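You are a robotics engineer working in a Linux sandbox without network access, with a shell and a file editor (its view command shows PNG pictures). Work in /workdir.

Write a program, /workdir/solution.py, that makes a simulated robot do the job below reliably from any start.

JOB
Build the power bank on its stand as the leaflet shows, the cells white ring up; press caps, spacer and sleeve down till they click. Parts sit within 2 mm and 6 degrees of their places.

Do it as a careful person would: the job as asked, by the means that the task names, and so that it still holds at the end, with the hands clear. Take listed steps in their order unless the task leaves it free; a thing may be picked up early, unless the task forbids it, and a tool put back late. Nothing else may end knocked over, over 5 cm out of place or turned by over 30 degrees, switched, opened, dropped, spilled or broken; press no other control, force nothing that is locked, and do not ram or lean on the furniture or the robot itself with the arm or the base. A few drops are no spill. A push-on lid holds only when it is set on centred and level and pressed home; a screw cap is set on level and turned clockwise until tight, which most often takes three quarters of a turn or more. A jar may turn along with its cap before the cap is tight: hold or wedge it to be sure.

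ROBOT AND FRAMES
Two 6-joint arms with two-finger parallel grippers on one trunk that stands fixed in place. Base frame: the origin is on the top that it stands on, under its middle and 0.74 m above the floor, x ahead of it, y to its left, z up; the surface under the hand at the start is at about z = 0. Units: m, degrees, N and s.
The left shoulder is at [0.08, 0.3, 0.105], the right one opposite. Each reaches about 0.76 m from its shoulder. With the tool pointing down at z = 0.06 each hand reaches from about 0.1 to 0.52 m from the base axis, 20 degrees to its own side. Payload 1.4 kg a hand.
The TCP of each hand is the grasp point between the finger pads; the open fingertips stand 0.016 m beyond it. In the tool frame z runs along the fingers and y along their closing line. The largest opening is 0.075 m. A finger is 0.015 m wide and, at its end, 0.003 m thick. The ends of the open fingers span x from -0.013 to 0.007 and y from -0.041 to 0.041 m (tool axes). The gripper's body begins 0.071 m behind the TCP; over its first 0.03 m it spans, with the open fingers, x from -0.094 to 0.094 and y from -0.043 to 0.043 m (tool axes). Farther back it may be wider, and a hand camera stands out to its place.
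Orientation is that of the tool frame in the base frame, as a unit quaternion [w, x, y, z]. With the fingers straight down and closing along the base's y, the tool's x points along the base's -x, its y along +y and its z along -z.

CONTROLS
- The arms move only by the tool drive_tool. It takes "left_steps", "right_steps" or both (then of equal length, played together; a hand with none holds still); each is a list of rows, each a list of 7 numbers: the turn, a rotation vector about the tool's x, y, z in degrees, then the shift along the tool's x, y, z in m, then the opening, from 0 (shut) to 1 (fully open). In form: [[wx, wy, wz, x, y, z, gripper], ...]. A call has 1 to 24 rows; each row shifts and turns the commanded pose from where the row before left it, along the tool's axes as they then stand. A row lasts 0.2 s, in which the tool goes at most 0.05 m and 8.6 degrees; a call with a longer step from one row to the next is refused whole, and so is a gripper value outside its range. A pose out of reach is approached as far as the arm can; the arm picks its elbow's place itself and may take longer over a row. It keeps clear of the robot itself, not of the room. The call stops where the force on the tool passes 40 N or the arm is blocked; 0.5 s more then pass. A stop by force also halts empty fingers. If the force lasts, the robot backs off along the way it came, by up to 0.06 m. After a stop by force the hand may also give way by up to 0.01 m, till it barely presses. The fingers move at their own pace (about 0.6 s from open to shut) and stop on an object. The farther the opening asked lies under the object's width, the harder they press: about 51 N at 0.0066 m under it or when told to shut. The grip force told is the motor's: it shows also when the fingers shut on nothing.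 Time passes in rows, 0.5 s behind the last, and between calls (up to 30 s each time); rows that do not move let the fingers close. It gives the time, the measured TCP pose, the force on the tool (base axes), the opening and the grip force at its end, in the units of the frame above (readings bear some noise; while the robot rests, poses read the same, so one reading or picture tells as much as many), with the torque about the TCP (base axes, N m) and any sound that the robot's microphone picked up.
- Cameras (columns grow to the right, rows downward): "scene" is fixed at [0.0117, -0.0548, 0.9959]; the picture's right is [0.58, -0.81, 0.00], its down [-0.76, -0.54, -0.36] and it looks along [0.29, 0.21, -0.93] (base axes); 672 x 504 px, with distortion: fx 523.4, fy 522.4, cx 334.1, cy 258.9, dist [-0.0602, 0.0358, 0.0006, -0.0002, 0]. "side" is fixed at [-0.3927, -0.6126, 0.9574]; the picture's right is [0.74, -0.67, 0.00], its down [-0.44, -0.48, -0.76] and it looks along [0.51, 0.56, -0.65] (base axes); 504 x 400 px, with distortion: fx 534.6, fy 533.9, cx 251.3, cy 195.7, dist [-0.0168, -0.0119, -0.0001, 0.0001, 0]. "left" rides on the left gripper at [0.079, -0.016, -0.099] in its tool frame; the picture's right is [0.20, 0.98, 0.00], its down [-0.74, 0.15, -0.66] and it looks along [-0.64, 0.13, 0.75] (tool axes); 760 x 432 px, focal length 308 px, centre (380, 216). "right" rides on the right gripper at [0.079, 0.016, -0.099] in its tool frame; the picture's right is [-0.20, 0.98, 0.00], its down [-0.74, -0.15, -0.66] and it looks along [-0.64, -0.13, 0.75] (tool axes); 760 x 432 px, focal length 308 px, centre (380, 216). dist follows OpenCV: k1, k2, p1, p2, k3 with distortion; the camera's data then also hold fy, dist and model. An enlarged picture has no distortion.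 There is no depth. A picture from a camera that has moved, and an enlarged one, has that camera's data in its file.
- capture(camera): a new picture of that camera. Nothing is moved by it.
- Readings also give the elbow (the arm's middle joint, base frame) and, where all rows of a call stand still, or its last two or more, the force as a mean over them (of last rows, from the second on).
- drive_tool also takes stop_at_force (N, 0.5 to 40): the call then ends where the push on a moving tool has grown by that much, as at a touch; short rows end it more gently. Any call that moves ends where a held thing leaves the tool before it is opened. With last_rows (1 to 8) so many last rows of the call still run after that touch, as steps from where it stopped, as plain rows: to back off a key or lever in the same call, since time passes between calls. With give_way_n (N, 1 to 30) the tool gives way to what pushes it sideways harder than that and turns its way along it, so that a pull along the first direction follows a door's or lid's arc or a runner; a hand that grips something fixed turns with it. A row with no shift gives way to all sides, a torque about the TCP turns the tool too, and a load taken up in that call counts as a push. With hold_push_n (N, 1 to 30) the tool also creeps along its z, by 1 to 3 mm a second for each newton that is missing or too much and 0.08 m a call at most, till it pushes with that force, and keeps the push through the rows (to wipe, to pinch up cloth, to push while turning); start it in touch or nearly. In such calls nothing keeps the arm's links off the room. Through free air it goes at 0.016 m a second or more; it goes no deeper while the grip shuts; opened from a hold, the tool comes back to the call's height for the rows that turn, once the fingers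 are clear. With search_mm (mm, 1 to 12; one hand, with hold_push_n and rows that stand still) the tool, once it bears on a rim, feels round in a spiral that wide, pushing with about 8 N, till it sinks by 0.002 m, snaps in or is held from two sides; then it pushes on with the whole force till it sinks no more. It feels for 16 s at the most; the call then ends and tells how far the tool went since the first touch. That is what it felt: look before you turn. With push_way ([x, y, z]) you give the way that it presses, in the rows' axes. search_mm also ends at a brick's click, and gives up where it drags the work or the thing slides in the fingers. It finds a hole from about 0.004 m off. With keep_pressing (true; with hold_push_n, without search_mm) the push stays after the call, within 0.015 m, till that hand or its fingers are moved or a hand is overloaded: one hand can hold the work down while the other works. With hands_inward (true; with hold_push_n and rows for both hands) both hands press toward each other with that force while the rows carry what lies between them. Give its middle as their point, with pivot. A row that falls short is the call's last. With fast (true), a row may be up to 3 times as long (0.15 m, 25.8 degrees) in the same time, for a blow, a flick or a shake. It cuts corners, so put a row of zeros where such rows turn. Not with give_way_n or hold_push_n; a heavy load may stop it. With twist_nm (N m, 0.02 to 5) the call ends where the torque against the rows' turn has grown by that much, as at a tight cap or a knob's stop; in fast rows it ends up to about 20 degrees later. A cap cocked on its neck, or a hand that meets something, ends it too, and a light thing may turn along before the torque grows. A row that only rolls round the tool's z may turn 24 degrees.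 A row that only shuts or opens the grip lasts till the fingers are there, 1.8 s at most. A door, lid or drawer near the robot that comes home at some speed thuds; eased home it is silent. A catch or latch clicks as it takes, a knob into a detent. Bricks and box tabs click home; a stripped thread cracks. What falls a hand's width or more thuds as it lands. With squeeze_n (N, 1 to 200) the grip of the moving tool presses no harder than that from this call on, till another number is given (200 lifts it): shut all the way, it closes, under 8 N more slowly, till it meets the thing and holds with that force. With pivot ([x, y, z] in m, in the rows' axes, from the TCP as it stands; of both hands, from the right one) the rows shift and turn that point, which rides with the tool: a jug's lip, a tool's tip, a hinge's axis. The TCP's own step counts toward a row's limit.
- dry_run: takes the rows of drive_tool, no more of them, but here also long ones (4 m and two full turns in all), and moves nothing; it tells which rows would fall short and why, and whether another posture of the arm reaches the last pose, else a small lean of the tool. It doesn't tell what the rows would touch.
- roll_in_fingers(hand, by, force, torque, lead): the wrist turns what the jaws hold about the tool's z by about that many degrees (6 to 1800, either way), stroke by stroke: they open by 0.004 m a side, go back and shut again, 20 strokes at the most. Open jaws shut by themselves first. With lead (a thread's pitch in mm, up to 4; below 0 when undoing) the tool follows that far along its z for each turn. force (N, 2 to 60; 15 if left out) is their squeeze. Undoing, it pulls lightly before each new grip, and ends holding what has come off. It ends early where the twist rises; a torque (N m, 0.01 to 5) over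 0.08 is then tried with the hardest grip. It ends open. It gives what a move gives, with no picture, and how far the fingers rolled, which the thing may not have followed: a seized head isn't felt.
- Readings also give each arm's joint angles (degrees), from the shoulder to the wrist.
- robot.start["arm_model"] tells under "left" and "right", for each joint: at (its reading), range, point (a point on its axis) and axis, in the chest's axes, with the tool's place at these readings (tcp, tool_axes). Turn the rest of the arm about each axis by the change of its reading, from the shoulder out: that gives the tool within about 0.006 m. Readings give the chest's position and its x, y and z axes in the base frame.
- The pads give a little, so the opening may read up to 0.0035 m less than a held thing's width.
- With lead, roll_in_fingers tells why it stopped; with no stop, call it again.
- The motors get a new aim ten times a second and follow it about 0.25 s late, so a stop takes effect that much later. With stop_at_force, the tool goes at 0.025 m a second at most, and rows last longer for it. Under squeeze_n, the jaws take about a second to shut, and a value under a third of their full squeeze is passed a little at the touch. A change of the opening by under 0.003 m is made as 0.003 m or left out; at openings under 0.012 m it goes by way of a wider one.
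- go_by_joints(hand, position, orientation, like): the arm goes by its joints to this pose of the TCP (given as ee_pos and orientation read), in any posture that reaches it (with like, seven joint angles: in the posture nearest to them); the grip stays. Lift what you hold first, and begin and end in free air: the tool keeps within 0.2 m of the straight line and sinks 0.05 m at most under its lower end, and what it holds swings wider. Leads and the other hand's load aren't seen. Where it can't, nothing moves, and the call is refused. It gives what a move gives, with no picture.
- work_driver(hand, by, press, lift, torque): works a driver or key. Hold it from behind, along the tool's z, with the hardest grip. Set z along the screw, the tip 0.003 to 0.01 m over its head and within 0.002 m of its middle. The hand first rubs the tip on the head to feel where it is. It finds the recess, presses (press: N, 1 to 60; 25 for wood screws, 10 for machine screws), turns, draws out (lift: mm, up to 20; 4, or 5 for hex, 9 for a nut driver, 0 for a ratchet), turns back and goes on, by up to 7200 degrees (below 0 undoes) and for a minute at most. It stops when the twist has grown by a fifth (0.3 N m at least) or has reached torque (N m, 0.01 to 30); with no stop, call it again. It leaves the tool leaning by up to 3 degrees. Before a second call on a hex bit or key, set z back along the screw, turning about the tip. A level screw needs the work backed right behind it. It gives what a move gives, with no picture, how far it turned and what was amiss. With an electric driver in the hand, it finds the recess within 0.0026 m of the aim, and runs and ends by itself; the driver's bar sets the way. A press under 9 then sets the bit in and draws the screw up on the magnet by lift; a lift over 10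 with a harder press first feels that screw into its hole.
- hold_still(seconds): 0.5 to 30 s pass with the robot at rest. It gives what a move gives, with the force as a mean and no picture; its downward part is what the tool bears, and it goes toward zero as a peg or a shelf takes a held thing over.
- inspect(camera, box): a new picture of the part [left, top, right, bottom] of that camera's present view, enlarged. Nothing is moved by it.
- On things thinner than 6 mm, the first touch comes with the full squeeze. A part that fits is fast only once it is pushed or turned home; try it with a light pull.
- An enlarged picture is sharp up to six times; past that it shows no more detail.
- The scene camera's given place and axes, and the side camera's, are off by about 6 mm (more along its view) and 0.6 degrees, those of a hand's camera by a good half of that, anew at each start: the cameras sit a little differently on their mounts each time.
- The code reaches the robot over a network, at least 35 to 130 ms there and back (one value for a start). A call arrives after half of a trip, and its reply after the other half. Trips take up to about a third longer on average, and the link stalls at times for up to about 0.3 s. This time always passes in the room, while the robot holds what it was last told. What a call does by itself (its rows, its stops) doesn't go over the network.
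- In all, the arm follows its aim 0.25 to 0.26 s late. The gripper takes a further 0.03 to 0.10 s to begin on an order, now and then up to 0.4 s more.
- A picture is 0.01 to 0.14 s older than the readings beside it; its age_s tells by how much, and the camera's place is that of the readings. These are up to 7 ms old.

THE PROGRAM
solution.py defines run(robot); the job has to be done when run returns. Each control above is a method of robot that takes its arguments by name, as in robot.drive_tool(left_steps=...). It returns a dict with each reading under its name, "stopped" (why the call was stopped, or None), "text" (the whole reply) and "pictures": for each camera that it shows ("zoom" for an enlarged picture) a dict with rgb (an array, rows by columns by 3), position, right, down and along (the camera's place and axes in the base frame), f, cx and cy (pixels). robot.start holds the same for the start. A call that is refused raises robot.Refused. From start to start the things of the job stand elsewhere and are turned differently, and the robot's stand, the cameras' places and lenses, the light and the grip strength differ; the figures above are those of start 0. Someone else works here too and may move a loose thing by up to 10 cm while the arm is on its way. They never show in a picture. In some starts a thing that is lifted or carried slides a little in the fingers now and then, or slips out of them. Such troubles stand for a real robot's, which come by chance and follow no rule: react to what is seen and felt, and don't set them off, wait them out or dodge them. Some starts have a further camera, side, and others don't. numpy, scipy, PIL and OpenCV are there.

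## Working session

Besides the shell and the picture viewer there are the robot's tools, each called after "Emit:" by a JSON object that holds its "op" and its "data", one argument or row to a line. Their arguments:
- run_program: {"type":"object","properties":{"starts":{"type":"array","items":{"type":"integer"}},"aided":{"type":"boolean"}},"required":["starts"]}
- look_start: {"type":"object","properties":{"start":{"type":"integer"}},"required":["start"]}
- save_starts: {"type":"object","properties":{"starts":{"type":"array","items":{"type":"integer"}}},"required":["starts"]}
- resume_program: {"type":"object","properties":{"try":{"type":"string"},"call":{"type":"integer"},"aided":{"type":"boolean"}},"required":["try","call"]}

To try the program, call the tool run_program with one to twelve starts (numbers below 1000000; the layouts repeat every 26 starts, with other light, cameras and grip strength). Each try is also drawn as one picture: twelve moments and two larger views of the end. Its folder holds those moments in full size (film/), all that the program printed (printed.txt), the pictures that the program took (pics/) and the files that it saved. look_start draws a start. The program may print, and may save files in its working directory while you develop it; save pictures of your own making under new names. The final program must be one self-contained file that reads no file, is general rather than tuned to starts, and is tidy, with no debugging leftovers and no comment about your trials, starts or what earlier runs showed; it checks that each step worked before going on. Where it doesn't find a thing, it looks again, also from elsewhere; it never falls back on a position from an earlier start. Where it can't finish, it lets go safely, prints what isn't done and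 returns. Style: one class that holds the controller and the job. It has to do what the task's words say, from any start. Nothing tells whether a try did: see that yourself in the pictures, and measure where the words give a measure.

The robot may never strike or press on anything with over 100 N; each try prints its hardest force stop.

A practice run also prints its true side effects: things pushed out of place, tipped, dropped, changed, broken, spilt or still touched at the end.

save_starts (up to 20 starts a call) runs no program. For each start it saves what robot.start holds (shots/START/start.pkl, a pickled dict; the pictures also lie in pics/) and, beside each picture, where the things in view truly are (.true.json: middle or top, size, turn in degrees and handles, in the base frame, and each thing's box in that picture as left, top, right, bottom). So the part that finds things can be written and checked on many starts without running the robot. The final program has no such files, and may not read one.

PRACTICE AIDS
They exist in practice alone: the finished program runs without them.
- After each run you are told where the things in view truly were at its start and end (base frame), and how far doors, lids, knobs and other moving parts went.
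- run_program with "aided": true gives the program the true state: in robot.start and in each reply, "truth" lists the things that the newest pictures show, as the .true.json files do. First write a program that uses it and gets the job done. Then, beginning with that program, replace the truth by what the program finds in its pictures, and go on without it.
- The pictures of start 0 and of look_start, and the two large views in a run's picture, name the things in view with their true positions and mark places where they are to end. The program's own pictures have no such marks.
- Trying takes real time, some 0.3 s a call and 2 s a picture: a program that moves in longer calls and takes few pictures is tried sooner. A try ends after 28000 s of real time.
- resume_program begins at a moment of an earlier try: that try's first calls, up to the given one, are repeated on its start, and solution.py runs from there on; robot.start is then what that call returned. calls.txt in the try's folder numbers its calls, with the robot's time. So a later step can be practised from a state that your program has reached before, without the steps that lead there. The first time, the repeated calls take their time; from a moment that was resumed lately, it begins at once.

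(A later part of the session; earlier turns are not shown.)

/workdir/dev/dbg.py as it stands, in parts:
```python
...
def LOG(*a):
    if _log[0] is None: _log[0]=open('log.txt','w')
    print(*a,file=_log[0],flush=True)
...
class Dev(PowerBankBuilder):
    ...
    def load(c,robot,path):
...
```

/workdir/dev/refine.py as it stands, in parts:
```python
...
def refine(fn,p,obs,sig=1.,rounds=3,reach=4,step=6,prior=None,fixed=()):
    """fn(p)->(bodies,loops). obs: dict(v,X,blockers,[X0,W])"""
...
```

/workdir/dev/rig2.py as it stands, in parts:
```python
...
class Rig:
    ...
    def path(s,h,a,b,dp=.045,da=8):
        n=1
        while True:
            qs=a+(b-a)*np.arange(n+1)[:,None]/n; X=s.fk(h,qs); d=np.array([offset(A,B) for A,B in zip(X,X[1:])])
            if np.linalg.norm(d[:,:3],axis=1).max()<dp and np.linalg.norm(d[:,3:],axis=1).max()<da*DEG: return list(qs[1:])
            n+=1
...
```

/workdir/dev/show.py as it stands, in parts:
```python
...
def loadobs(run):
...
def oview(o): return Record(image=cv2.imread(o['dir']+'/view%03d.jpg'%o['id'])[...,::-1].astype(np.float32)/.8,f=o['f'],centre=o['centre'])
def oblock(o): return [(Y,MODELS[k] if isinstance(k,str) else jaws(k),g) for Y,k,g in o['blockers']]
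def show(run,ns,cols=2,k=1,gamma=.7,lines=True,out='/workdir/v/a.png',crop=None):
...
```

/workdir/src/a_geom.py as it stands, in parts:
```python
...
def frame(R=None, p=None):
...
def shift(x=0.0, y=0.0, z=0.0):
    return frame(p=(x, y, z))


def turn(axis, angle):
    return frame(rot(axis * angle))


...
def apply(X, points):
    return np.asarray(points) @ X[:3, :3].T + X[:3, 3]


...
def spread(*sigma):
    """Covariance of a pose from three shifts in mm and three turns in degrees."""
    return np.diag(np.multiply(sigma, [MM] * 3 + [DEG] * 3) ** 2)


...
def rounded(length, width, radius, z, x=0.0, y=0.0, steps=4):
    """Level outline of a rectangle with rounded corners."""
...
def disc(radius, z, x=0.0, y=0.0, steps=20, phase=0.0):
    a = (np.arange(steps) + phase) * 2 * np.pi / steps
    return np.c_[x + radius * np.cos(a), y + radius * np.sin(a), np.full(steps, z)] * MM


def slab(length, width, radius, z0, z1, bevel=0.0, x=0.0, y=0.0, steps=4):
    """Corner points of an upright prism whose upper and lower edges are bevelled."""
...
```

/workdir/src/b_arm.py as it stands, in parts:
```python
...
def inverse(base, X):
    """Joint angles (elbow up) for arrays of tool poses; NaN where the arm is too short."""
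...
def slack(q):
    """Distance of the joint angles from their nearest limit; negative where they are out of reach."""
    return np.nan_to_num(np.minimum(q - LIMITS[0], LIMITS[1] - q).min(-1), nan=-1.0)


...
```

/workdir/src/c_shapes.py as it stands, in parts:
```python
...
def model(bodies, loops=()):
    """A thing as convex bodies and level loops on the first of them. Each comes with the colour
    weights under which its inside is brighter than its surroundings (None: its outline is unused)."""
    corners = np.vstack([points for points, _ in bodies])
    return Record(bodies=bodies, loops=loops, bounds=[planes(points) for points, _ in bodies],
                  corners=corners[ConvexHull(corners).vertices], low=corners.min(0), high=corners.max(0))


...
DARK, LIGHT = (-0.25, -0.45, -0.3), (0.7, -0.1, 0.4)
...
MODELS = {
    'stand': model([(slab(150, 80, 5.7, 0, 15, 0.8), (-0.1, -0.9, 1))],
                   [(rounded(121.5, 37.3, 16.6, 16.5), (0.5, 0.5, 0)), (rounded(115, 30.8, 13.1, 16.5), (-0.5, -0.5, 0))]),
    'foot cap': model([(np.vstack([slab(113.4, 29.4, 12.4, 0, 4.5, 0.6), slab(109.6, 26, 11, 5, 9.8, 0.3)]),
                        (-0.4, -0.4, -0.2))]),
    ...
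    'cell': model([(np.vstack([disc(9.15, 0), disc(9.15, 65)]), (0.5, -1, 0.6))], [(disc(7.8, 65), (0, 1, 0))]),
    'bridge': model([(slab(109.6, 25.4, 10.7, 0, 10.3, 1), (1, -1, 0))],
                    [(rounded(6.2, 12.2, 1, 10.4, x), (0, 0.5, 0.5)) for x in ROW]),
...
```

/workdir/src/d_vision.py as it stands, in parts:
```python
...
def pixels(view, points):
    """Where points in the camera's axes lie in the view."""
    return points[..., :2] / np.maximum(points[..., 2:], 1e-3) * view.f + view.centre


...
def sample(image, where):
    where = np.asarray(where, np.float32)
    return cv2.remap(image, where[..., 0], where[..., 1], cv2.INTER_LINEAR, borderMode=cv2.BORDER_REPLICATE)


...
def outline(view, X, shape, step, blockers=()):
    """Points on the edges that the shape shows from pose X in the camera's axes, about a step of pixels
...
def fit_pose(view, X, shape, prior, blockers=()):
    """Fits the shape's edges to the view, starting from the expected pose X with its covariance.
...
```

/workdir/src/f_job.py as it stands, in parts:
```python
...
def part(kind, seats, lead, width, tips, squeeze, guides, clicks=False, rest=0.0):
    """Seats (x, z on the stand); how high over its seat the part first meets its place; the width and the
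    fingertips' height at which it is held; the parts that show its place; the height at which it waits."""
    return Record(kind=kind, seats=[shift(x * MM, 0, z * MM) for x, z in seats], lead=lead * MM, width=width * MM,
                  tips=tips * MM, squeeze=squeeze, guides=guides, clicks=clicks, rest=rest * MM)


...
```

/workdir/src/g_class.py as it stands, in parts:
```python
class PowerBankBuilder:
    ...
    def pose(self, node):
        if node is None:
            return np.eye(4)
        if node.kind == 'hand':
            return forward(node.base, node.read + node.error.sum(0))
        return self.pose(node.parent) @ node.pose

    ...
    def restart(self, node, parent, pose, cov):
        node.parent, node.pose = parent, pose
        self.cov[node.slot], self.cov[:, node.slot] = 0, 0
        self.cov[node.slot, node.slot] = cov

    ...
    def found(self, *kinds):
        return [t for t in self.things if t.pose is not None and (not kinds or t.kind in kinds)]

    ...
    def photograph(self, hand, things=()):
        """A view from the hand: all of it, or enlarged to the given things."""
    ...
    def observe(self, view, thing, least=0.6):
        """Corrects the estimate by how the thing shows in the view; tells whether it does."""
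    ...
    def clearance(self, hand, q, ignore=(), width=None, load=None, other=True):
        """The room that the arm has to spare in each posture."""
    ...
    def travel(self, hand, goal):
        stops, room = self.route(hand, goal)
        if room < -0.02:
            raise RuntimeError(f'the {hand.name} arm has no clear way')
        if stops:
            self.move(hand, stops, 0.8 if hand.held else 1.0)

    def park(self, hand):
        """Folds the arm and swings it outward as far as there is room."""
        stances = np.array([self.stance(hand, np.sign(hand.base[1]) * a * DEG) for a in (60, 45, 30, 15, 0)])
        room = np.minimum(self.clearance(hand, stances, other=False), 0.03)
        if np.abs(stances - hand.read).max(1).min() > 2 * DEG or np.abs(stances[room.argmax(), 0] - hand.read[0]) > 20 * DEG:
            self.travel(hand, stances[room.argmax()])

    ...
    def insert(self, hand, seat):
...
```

View /workdir/v/a.png

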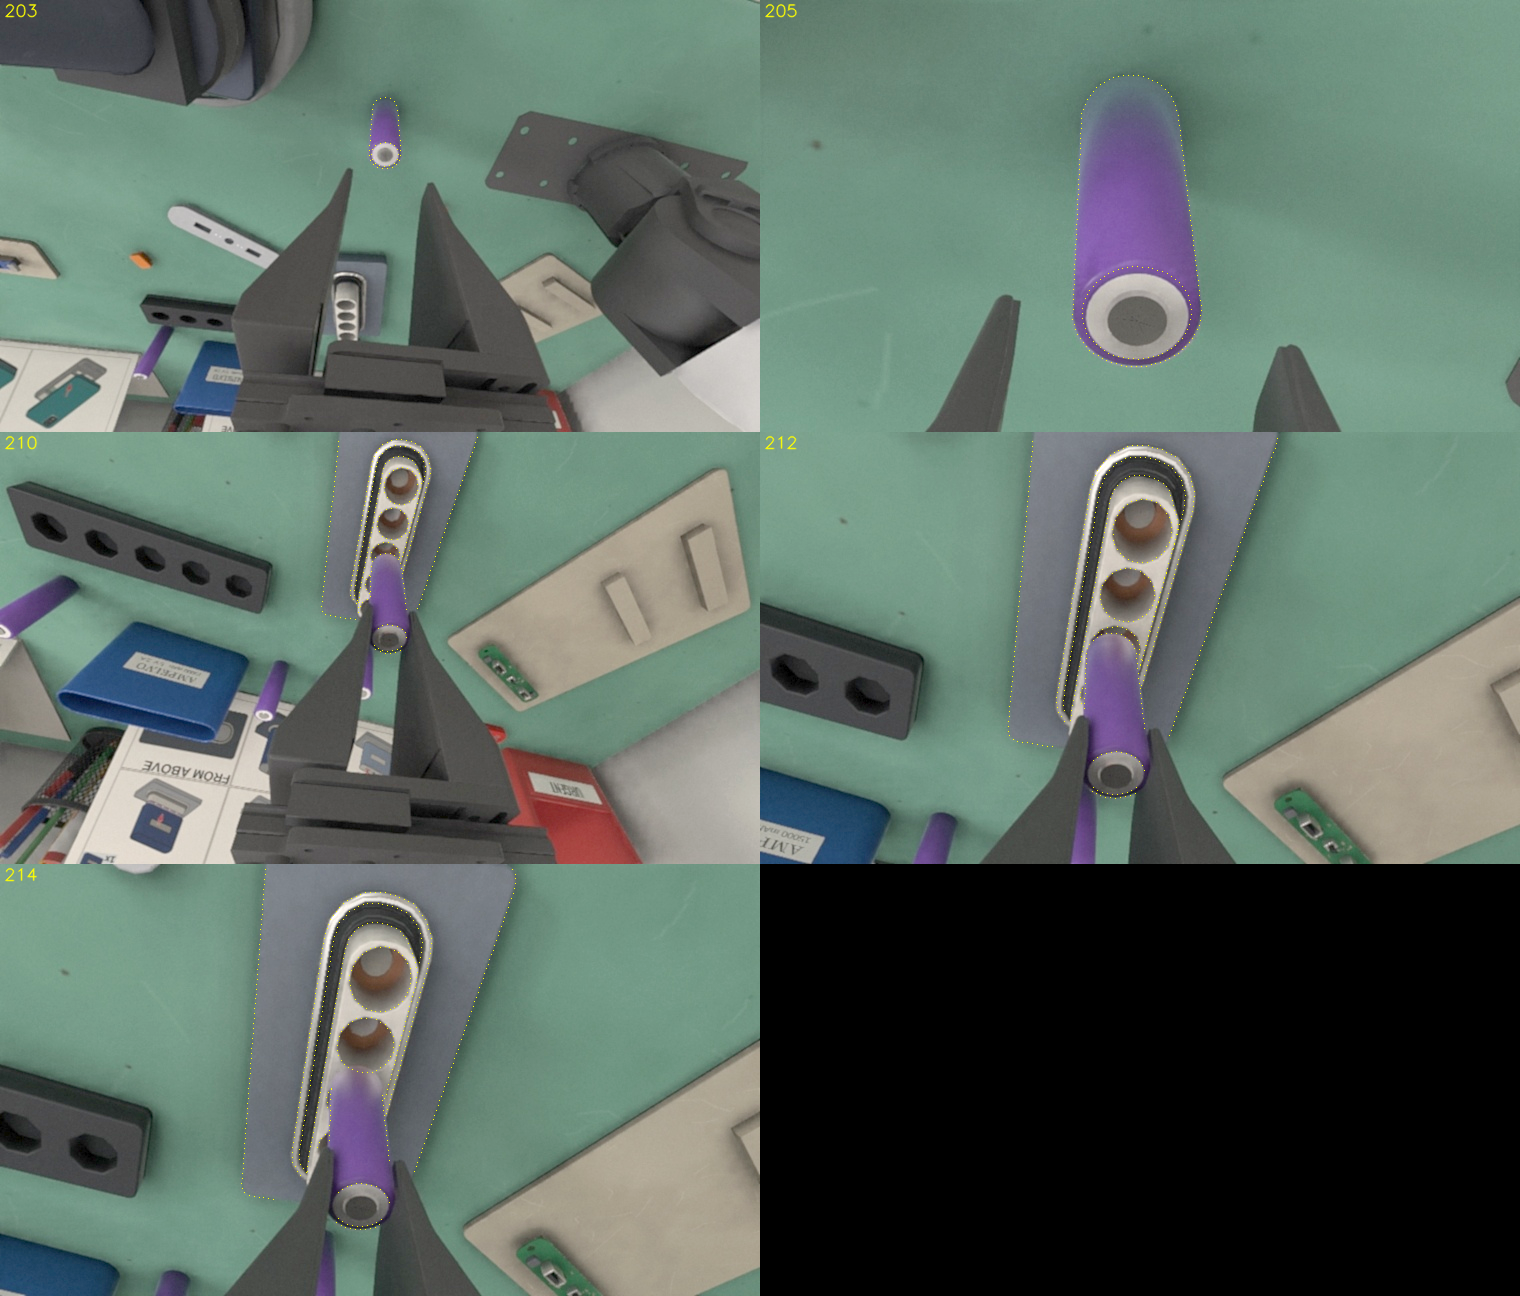

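```bash
cd /workdir; export OMP_NUM_THREADS=1; python3 - <<'E'
import sys; sys.path.insert(0,'dev')
from show import *
show('023_start0',[205],k=4,crop=(280,220,480,400),out='v/b.png',cols=1)
show('023_start0',[212],k=6,crop=(290,180,423,380),out='v/c.png',cols=1)
a=cv2.imread('v/b.png'); c=cv2.imread('v/c.png'); o=np.zeros((max(len(a),len(c)),a.shape[1]+c.shape[1],3),np.uint8); o[:len(a),:a.shape[1]]=a; o[:len(c),a.shape[1]:]=c; cv2.imwrite('v/a.png',o)
E
```

```text
(no output)
```

View /workdir/v/a.png

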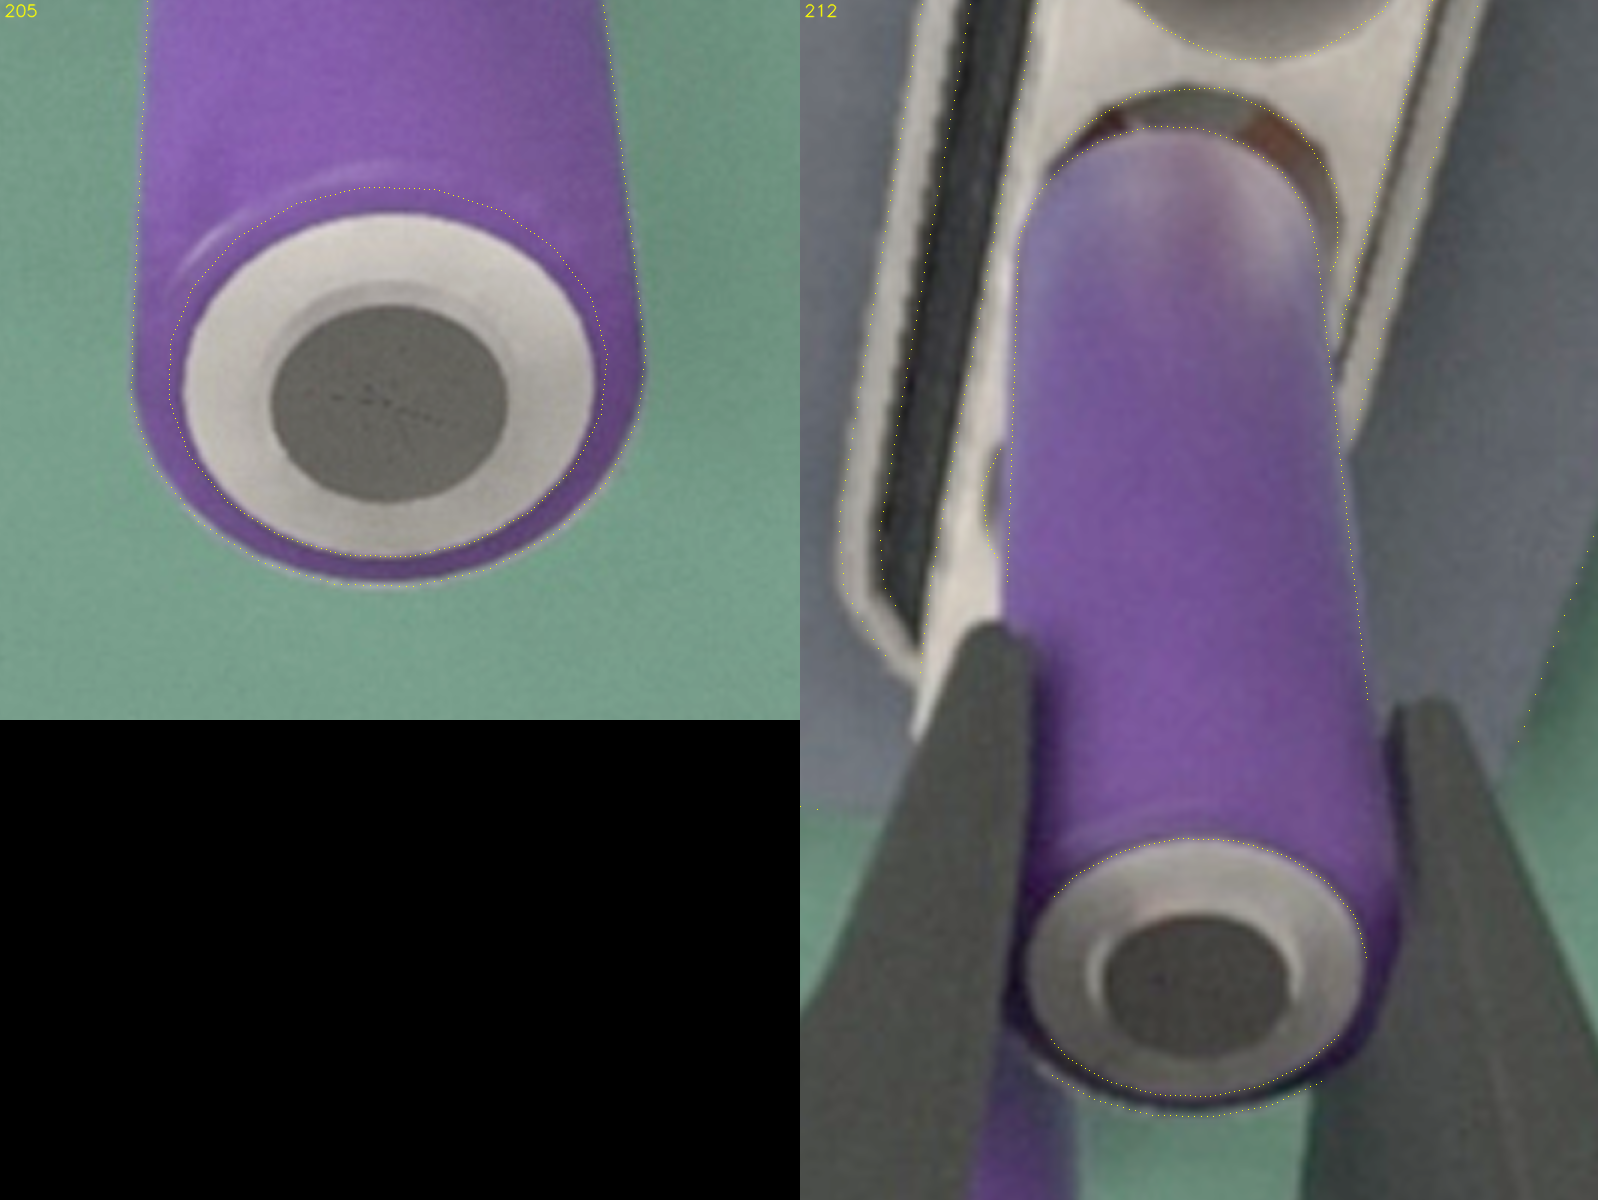

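```bash
cd /workdir; export OMP_NUM_THREADS=1; python3 - <<'E'
import sys; sys.path.insert(0,'dev')
from show import *
O=loadobs('020_start0'); print([(o['n'],o['kind'],int(o['f'])) for o in O if o['kind']=='stand'])
show('023_start0',[214],k=5,crop=(270,10,450,200),out='v/b.png',cols=1)
show('020_start0',[[o['n'] for o in O if o['kind']=='stand' and o['n']>36][0]],k=2,crop=(200,0,600,432),out='v/c.png',cols=1)
a=cv2.imread('v/b.png'); c=cv2.imread('v/c.png'); o=np.zeros((max(len(a),len(c)),a.shape[1]+c.shape[1],3),np.uint8); o[:len(a),:a.shape[1]]=a; o[:len(c),a.shape[1]:]=c; cv2.imwrite('v/a.png',o)
E
```

```text
[(34, 'stand', 307), (34, 'stand', 307), (34, 'stand', 307), (44, 'stand', 307), (46, 'stand', 424), (48, 'stand', 424), (50, 'stand', 424), (53, 'stand', 409), (56, 'stand', 463), (67, 'stand', 307), (69, 'stand', 439), (71, 'stand', 432), (73, 'stand', 430), (75, 'stand', 440), (77, 'stand', 436), (79, 'stand', 436), (81, 'stand', 435), (83, 'stand', 436), (85, 'stand', 434), (87, 'stand', 431), (89, 'stand', 433), (92, 'stand', 428), (95, 'stand', 468)]
```

View /workdir/v/a.png

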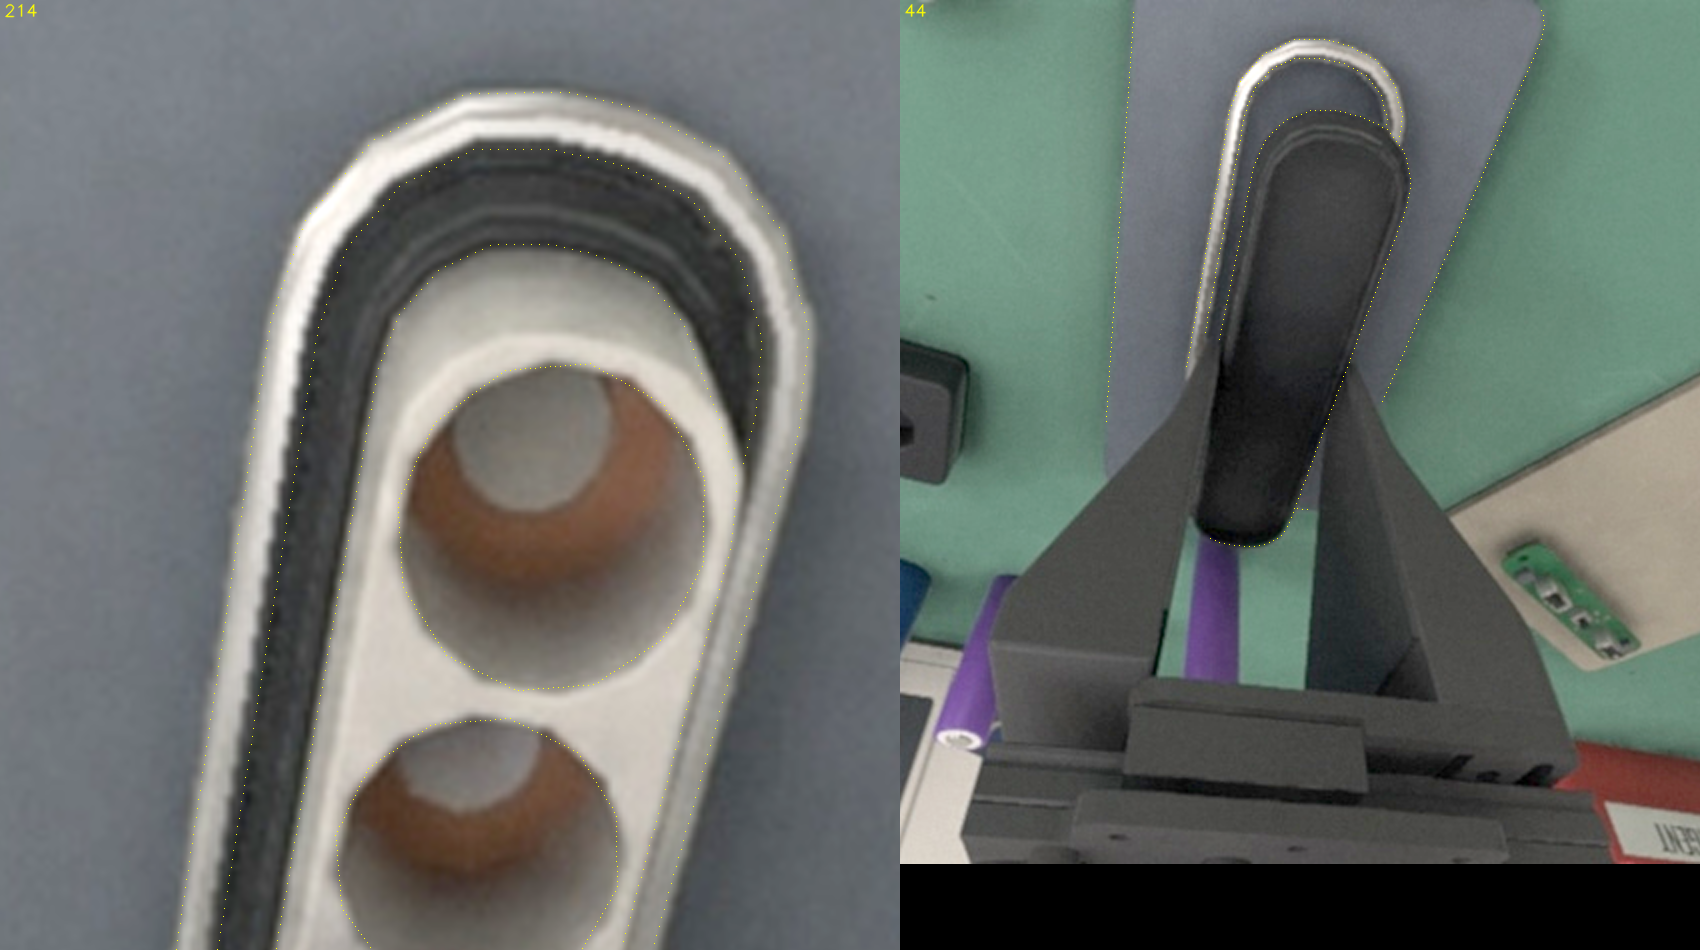

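```bash
cd /workdir; export OMP_NUM_THREADS=1; cat > dev/ref2.py <<'E'
from show import *
from refine import refine
def gather(kind,runs,cond=lambda o:True,every=1):
    out=[]
    for r in runs:
        L=[o for o in loadobs(r) if o['kind']==kind and o['fit'] is not None and o['good'] and cond(o)][::every]
        out+=[dict(v=oview(o),X=o['fit'].pose,blockers=oblock(o),o=o) for o in L]
    return out
def matches(obs,sh,prior=None):
    return np.array([getattr(fit_pose(o['v'],o['X'],sh,prior if prior is not None else spread(1,1,1,.5,.5,.5),o['blockers']),'match',0) for o in obs])
E
python3 - <<'E'
import sys; sys.path.insert(0,'dev')
from ref2 import *
obs=gather('stand',['020_start0'],lambda o:o['n']>36,2)+gather('stand',['021_start0','023_start0'],every=6)
print(len(obs),matches(obs,MODELS['stand']))
for st in (3,4):
  def fn(p): return ([(slab(150,80,p['r'],0,15,p['b']),(-.1,-.9,1)),(np.vstack([rounded(p['L'],p['W'],p['R'],15,steps=st),rounded(p['L']-2*p['i'],p['W']-2*p['i'],p['R']-p['i'],18,steps=st)]),(.5,.5,0))],[])
  p=refine(fn,dict(r=5.7,b=.8,L=121.5,W=37.3,R=16.6,i=.7),obs,sig=2,rounds=4)
  print(matches(obs,model(*fn(p))))
E
```

```text
21 [0.722 0.658 0.613 0.918 0.67  0.799 0.812 0.805 0.818 0.831 0.6   0.758 0.684 0.667 0.656 0.933 0.684 0.671 0.698 0.682 0.696]
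   r=5.95(0.08) b=1.37(0.15) L=120.68(0.08) W=37.32(0.03) R=15.78(0.04) i=0.19(0.03) mad 0.292
[0.948 0.897 0.896 0.919 0.9   0.909 0.914 0.898 0.936 0.909 0.876 0.905 0.862 0.891 0.902 0.918 0.896 0.874 0.897 0.852 0.876]
   r=6.21(0.08) b=2.25(0.14) L=120.73(0.08) W=37.46(0.03) R=16.45(0.04) i=0.55(0.02) mad 0.269
[0.943 0.936 0.933 0.919 0.943 0.951 0.957 0.928 0.96  0.949 0.898 0.927 0.891 0.927 0.927 0.929 0.909 0.889 0.903 0.865 0.904]
```

```bash
cd /workdir; export OMP_NUM_THREADS=1; cat >> dev/ref2.py <<'E'
def strips(obs,sh,out='/workdir/v/a.png',half=8,k=4,gamma=.8):
    rows=[]
    for o in obs:
        P,n,W,_=outline(o['v'],o['X'],sh,2,o['blockers']); u=pixels(o['v'],apply(o['X'],P)); s=np.arange(-half*k,half*k+1)/k
        im=sample(o['v'].image,u[None]+s[:,None,None]*n[None]); im=(255*np.clip(im[...,::-1]/255,0,1)**gamma).astype(np.uint8).repeat(2,1); im[half*k,::6]=(0,255,255); rows.append(im)
    w=max(r.shape[1] for r in rows); cv2.imwrite(out,np.vstack([np.pad(r,((0,4),(0,w-r.shape[1]),(0,0))) for r in rows]))
E
python3 - <<'E'
import sys; sys.path.insert(0,'dev')
from ref2 import *
obs=gather('stand',['020_start0'],lambda o:o['n']>36,2)+gather('stand',['021_start0','023_start0'],every=6)
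st=4
def fn(p): return ([(np.vstack([rounded(150-2*p['b0'],p['w']-2*p['b0'],p['r'],0),rounded(150,p['w'],p['r'],p['z0']),rounded(150,p['w'],p['r'],p['z1']),rounded(150-2*p['b1'],p['w']-2*p['b1'],p['r'],15)]),(-.1,-.9,1)),(np.vstack([rounded(p['L'],p['W'],p['R'],15,steps=st),rounded(p['L']-2*p['i'],p['W']-2*p['i'],p['R']-p['i'],p['h'],steps=st)]),(.5,.5,0))],[])
p=refine(fn,dict(r=5.7,w=80,b0=.8,z0=.8,b1=.8,z1=14.2,L=120.7,W=37.3,R=16.6,i=.5,h=18),obs,sig=2,rounds=4,fixed=('z0',))
print(matches(obs,model(*fn(p)))); strips(obs[::2],model(*fn(p)))
E
```

```text
   r=5.05(0.08) w=81.33(0.08) b0=0.80(2.00) b1=2.26(0.15) z1=11.37(0.16) L=121.74(0.07) W=37.90(0.04) R=16.74(0.04) i=0.14(0.06) h=15.85(0.23) mad 0.244
[0.954 0.937 0.949 0.925 0.953 0.961 0.964 0.947 0.967 0.949 0.91  0.924 0.899 0.92  0.916 0.924 0.9   0.899 0.922 0.875 0.912]
```

View /workdir/v/a.png

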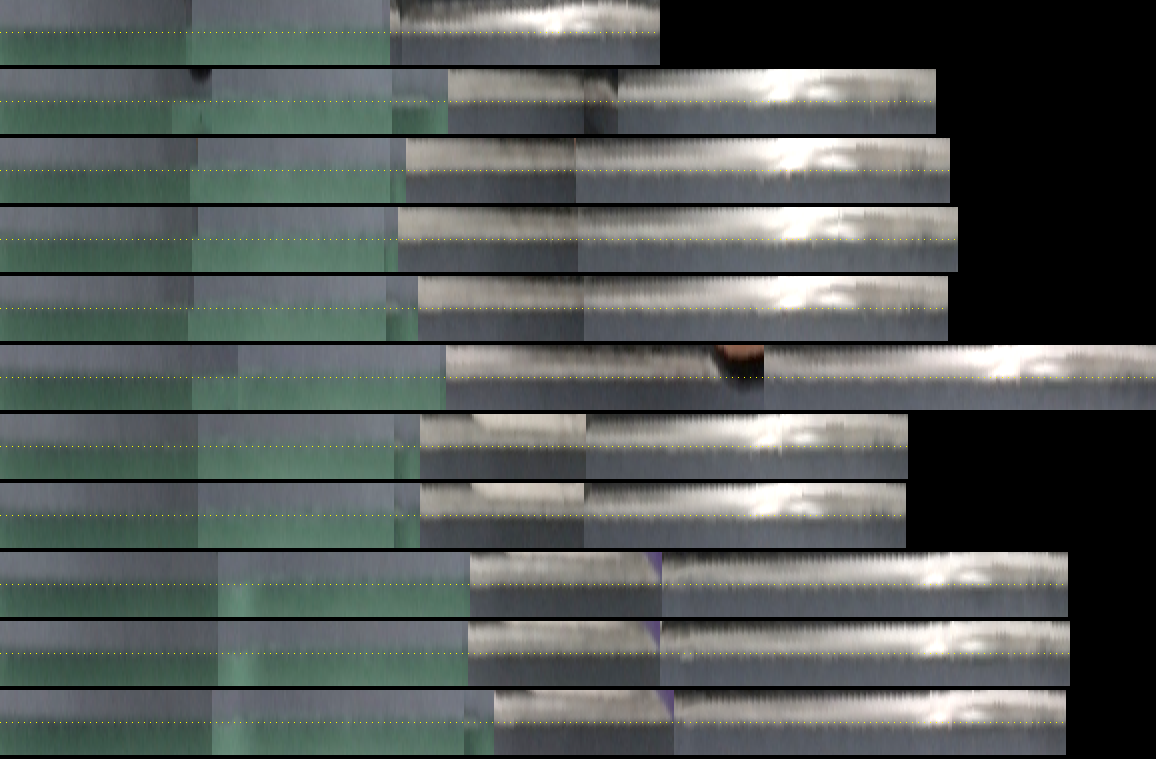

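```bash
cd /workdir; export OMP_NUM_THREADS=1; cat >> dev/steps.py <<'E'

def orbit(b,h,t,others=(),n=8,seed=0,top=None,dist=(.02,.07)):
    """views of t from many directions"""
    rng=np.random.default_rng(seed); h.opening=.075; X=b.pose(t); top=t.shape.high[2] if top is None else top; C=[]
    for i in range(600):
        yaw=rng.uniform(0,2*np.pi); T=frame(p=apply(X,[0,0,top]))@turn(EZ,yaw)@turn(EY,rng.uniform(-10,35)*DEG)@turn(EX,rng.uniform(-20,20)*DEG)@DOWN@shift(x=-rng.uniform(0.0,.03),z=-TIP-rng.uniform(*dist))
        q=inverse(h.base,T)-h.error.sum(0)
        if slack(q)>4*DEG and b.clearance(h,q)>.008 and np.linalg.norm(T[:2,3]-h.base[:2])>.16: C.append((q,(T@h.camera.pose)[:3,3]))
    S=[C[0]]
    while len(S)<n: S.append(max(C,key=lambda c:min(np.linalg.norm(c[1]-s[1]) for s in S)))
    for q,_ in sorted(S,key=lambda s:s[0][5]):
        try: b.travel(h,q)
        except RuntimeError as e: LOG(e); continue
        v=b.photograph(h,[t]); [b.observe(v,x,.5) for x in [t,*others]]
def fix(b):
    for k in ('foot cap','plate'):
        t=b.found(k)[0]; b.restart(t,b.stand,t.part.seats[0],spread(.5,.5,.2,.1,.1,.5))
    b.found('foot cap')[0].shape=model([(slab(113,29,12,0,4.5),None)])
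E
python3 - <<'E'
s=open('src/c_shapes.py').read()
a=s.index("    'stand':"); b=s.index("    'foot cap':")
s=s[:a]+"""    'stand': model([(slab(150, 80, 5.7, 0, 14, 1), (-0.1, -0.9, 1)),
                    (np.vstack([rounded(121, 37.3, 16.5, 14), rounded(120, 36.3, 16, 18)]), (0.5, 0.5, 0))]),
"""+s[b:]
a=s.index("    'cell':"); b=s.index("    'bridge':")
s=s[:a]+"""    'cell': model([(np.vstack([disc(8.6, 0), disc(9.2, 0.6), disc(9.2, 63.4), disc(8.6, 64)]), (0.5, -1, 0.6)),
                   (np.vstack([disc(4.2, 64), disc(4.2, 65)]), None)], [(disc(7.4, 64.2), (0, 1, 0)), (disc(4.1, 65), DARK)]),
"""+s[b:]
open('src/c_shapes.py','w').write(s)
E
cat > solution.py <<'E'
import sys; sys.path.insert(0,'/workdir/dev')
from steps import *
def run(robot):
    b=Dev.load(robot,'/workdir/runs/022_start0/state_left.pkl'); h=b.hands[0]; fix(b)
    sp=b.found('spacer')[0]
    orbit(b,h,b.stand,[sp],12,top=.043,dist=(.02,.09))
    orbit(b,h,sp,[b.stand],6,dist=(.015,.03))
    P=lambda k,xy:min(b.found(k),key=lambda t:np.linalg.norm(b.pose(t)[:2,3]-xy))
    orbit(b,h,P('cell',[.386,.137]),n=8,dist=(.015,.04))
    orbit(b,h,P('dust cap',[.125,.169]),n=10,dist=(.012,.03))
    orbit(b,h,P('top cap',[.125,.169]),n=10,dist=(.012,.05))
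    b.park(h); h=b.hands[1]
    orbit(b,h,P('sleeve',[.125,.169]),n=10,dist=(.012,.05))
E
```

```text
(no output)
```

Emit:
{"op": "resume_program", "data": {
  "try": "022_start0",
  "call": 201
}}

```text
start 0: the program ran to its end; ended at 472 s after 120 calls; force stops 0; side effects: none; picture: runs/024_start0/film.png
truly, at the start (base frame, m): steel assembly stand middle [0.276, 0.114, 0.009], turned -171.0 degrees; copper contact plate middle [0.26, 0.334, 0.015], turned -116.0 degrees; purple round cell middle [0.047, 0.105, 0.033], turned 92.0 degrees; purple round cell middle [0.416, -0.122, 0.033], turned -12.0 degrees; purple round cell middle [0.447, 0.064, 0.033], turned 91.0 degrees; purple round cell middle [0.386, 0.137, 0.033], turned 151.0 degrees; purple round cell middle [0.454, 0.113, 0.033], turned 128.0 degrees; red cell bridge middle [0.466, 0.3, 0.008], turned -89.0 degrees; green charger board middle [0.361, 0.285, 0.018], turned -116.0 degrees; black foot cap middle [0.21, 0.358, 0.018], turned -116.0 degrees; white cell spacer middle [0.112, -0.001, 0.011], turned -58.0 degrees; blue metal sleeve middle [0.455, -0.024, 0.043], turned -94.0 degrees; grey top cap middle [0.205, -0.016, 0.004], turned -119.0 degrees; orange dust cap middle [0.258, -0.11, 0.005], turned 24.0 degrees; orange dust cap middle [0.125, 0.169, 0.005], turned -95.0 degrees; teal phone back middle [0.324, -0.39, 0.031], turned -90.0 degrees
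truly, at the end (base frame, m): steel assembly stand middle [0.276, 0.114, 0.009], turned -171.0 degrees; copper contact plate middle [0.276, 0.114, 0.021], turned -170.0 degrees; purple round cell middle [0.047, 0.105, 0.033], turned 92.0 degrees; purple round cell middle [0.416, -0.122, 0.033], turned -12.0 degrees; purple round cell middle [0.447, 0.064, 0.033], turned 91.0 degrees; purple round cell middle [0.386, 0.137, 0.033], turned 151.0 degrees; purple round cell middle [0.454, 0.113, 0.033], turned 128.0 degrees; red cell bridge middle [0.466, 0.3, 0.008], turned -89.0 degrees; green charger board middle [0.361, 0.285, 0.018], turned -116.0 degrees; black foot cap middle [0.276, 0.114, 0.019], turned -171.0 degrees; white cell spacer middle [0.276, 0.114, 0.032], turned 9.0 degrees; blue metal sleeve middle [0.455, -0.024, 0.043], turned -94.0 degrees; grey top cap middle [0.205, -0.016, 0.004], turned -119.0 degrees; orange dust cap middle [0.258, -0.11, 0.005], turned 24.0 degrees; orange dust cap middle [0.125, 0.169, 0.005], turned -95.0 degrees; black cell holder middle [0.354, -0.045, 0.008], turned -90.0 degrees
```

```bash
cd /workdir; grep observe runs/024_start0/log.txt | cut -c1-170 
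```

```text
203 observe stand left f673 OK m0.68 s0.68 [0.7 2.1 0.6 -0.4 -0.1 0.1]
203 observe spacer left f673 OK m0.83 s1.00 [0.7 0.8 -1.6 3.0 -0.3 -0.2]
205 observe stand left f666 OK m0.77 s0.92 [0.6 -0.7 0.7 0.1 0.1 0.2]
205 observe spacer left f666 OK m0.78 s1.00 [0.2 0.1 0.2 -0.1 0.1 0.1]
207 observe stand left f759 OK m0.72 s0.83 [-0.3 -0.3 0.0 0.3 0.3 0.0]
207 observe spacer left f759 OK m0.58 s1.00 [-0.0 0.1 0.1 -0.3 0.1 0.0]
209 observe stand left f602 OK m0.94 s0.63 [0.0 0.0 0.1 -0.1 -0.2 -0.4]
209 observe spacer left f602 OK m0.95 s1.00 [-0.2 -0.7 0.1 -0.9 0.1 -0.1]
211 observe stand left f535 OK m0.94 s0.93 [0.4 0.8 -0.2 0.0 0.0 0.3]
211 observe spacer left f535 OK m0.91 s1.00 [0.0 -0.2 -0.1 -0.5 -0.0 0.0]
213 observe stand left f539 OK m0.95 s0.53 [-0.2 -0.4 1.0 -0.1 -0.0 -0.1]
213 observe spacer left f539 OK m0.87 s1.00 [-0.4 -0.3 0.1 -0.3 0.0 -0.0]
215 observe stand left f647 OK m0.84 s0.64 [1.1 -0.6 0.9 -0.1 -0.2 0.0]
215 observe spacer left f647 OK m0.87 s0.99 [-0.0 -0.1 -0.1 -0.5 -0.0 0.0]
217 observe stand left f662 OK m0.66 s0.74 [2.2 -1.9 -1.4 0.3 -0.2 0.0]
217 observe spacer left f662 OK m0.61 s1.00 [-0.4 0.3 -0.1 -0.3 -0.2 0.2]
219 observe stand left f559 OK m0.89 s0.56 [-0.1 1.8 0.5 0.2 -0.0 -0.0]
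219 observe spacer left f559 OK m0.61 s1.00 [-0.1 0.4 0.2 -0.4 0.1 0.2]
221 observe stand left f774 OK m0.93 s0.77 [-0.3 0.0 1.3 -0.0 -0.2 -0.1]
221 observe spacer left f774 OK m0.75 s1.00 [-0.0 -0.0 0.3 -0.2 0.1 0.1]
223 observe stand left f643 OK m0.52 s0.77 [1.3 -0.2 -0.2 0.6 -0.3 0.2]
223 observe spacer left f643 OK m0.86 s1.00 [0.2 0.6 -0.3 -0.4 0.2 0.2]
225 observe stand left f521 OK m0.70 s0.64 [0.4 -0.5 -0.6 0.6 0.1 0.1]
225 observe spacer left f521 OK m0.72 s1.00 [0.1 0.4 0.3 -0.2 0.1 0.1]
228 observe spacer left f965 OK m0.83 s0.97 [-2.3 0.2 1.2 -0.3 0.4 -0.0]
228 observe stand left f965 OK m0.60 s0.45 [0.1 -0.0 0.5 0.4 -0.0 0.0]
230 observe spacer left f548 OK m0.85 s1.00 [-1.5 0.0 -0.4 0.3 0.0 -0.3]
230 observe stand left f548 OK m0.95 s0.55 [0.3 0.3 -0.4 -0.2 -0.0 0.1]
232 observe spacer left f928 OK m0.64 s1.00 [0.5 -0.9 1.4 -0.5 -0.1 0.1]
232 observe stand left f928 OK m0.81 s0.49 [0.5 -0.9 -0.8 1.0 0.0 0.0]
234 observe spacer left f921 OK m0.60 s0.93 [1.5 0.6 0.5 -0.3 -0.1 0.3]
234 observe stand left f921 OK m0.74 s0.35 [-0.0 -1.2 0.0 0.2 0.0 0.0]
236 observe spacer left f522 OK m0.82 s1.00 [-0.0 0.3 1.1 0.2 -0.1 -0.4]
236 observe stand left f522 OK m0.79 s0.75 [-0.1 0.1 0.1 -0.1 0.1 -0.1]
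238 observe spacer left f621 OK m0.74 s1.00 [1.8 0.5 0.3 -0.2 -0.1 0.3]
238 observe stand left f621 OK m0.70 s0.54 [-0.2 -0.5 -0.5 0.5 0.2 -0.1]
242 observe cell left f1027 OK m0.85 s1.00 [-2.1 0.6 -1.1 -0.4 0.5 -0.1]
244 observe cell left f1230 OK m0.88 s1.00 [0.6 -1.5 0.6 -0.4 -0.3 -0.2]
246 observe cell left f1230 OK m0.71 s1.00 [-0.4 -0.2 0.1 0.0 0.1 0.0]
248 observe cell left f1047 OK m0.97 s1.00 [-1.0 -1.7 -0.3 -0.3 0.3 -0.1]
250 observe cell left f1230 OK m0.81 s1.00 [1.1 1.3 -0.4 0.1 0.1 0.1]
252 observe cell left f998 OK m0.88 s1.00 [-1.2 0.3 0.3 0.1 0.4 -0.2]
254 observe cell left f1041 OK m0.81 s1.00 [1.1 -0.8 0.7 -0.0 -0.2 -0.1]
256 observe cell left f1049 OK m0.70 s1.00 [1.7 1.3 -0.4 0.0 -0.2 0.2]
259 observe dust cap left f1230 OK m0.97 s1.00 [-0.2 2.4 1.9 0.1 0.1 0.0]
261 observe dust cap left f1230 OK m1.00 s1.00 [-1.0 -0.7 0.1 -0.4 0.4 0.4]
263 observe dust cap left f1230 OK m0.76 s1.00 [1.4 1.0 -0.3 -0.1 -0.3 0.1]
265 observe dust cap left f1230 OK m1.00 s1.00 [1.7 0.3 1.8 0.0 -0.2 -0.3]
267 observe dust cap left f1230 OK m1.00 s1.00 [0.2 -0.5 0.8 -0.3 0.0 -0.0]
269 observe dust cap left f1230 OK m1.00 s1.00 [-0.8 -2.0 -0.2 -0.3 0.3 0.3]
271 observe dust cap left f1230 OK m1.00 s1.00 [1.1 0.4 -0.1 0.1 -0.2 -0.3]
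273 observe dust cap left f1230 OK m1.00 s1.00 [1.0 0.1 0.5 0.2 0.1 0.0]
275 observe dust cap left f1230 OK m1.00 s1.00 [-0.2 -1.3 0.3 0.1 0.0 -0.0]
277 observe dust cap left f1230 OK m1.00 s1.00 [-0.3 -0.3 0.1 0.2 0.0 -0.2]
280 observe top cap left f572 OK m0.95 s0.81 [-2.0 -1.3 -0.8 0.0 0.6 0.4]
282 observe top cap left f535 OK m0.94 s1.00 [-0.2 0.2 0.6 0.4 0.5 -0.0]
284 observe top cap left f636 OK m0.96 s0.98 [-2.0 0.3 0.7 -0.4 0.6 -0.3]
286 observe top cap left f929 OK m0.87 s0.96 [0.5 1.0 1.1 -1.4 0.1 -0.3]
288 observe top cap left f714 OK m0.99 s1.00 [0.9 -0.5 0.2 0.1 0.1 0.3]
290 observe top cap left f858 OK m0.71 s0.91 [-2.3 1.1 2.9 -1.1 0.2 -0.3]
292 observe top cap left f857 OK m0.95 s1.00 [1.2 -2.9 -1.6 -0.4 -0.2 0.4]
294 observe top cap left f637 OK m0.96 s1.00 [-0.6 -0.4 -0.4 0.1 -0.1 0.0]
296 observe top cap left f589 OK m0.98 s1.00 [1.0 -1.5 -0.8 -0.1 0.1 0.0]
298 observe top cap left f687 OK m0.92 s0.96 [0.0 0.7 0.0 0.5 -0.2 -0.1]
303 observe sleeve right f642 OK m0.74 s0.98 [0.7 -1.1 6.4 -0.6 -0.3 0.0]
305 observe sleeve right f523 OK m0.70 s0.86 [-2.1 -0.9 0.9 0.1 -0.0 -0.4]
307 observe sleeve right f575 OK m0.85 s1.00 [1.9 0.7 0.7 0.6 -0.1 0.2]
309 observe sleeve right f603 OK m1.00 s1.00 [1.2 -0.0 1.2 -0.2 -0.2 -0.1]
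311 observe sleeve right f532 OK m0.96 s0.80 [-1.9 -1.6 -0.6 -0.0 0.1 -0.2]
313 observe sleeve right f655 OK m0.98 s1.00 [1.7 1.3 -1.1 -0.1 -0.2 0.1]
315 observe sleeve right f511 OK m0.97 s0.94 [2.0 2.8 -0.2 -0.2 -0.1 0.3]
317 observe sleeve right f469 OK m0.72 s1.00 [-0.9 0.2 -1.1 0.1 0.2 -0.1]
319 observe sleeve right f505 OK m0.99 s0.90 [0.8 -0.4 1.5 -0.2 -0.1 0.1]
321 observe sleeve right f539 OK m0.90 s0.83 [-0.9 -4.0 -0.1 -1.7 0.0 -0.2]
```

```bash
cd /workdir; export OMP_NUM_THREADS=1; python3 dev/show.py 024_start0 207,217,223,232,263,269,286,290,303,317 "cols=2,gamma=.8"
```

```text
(no output)
```

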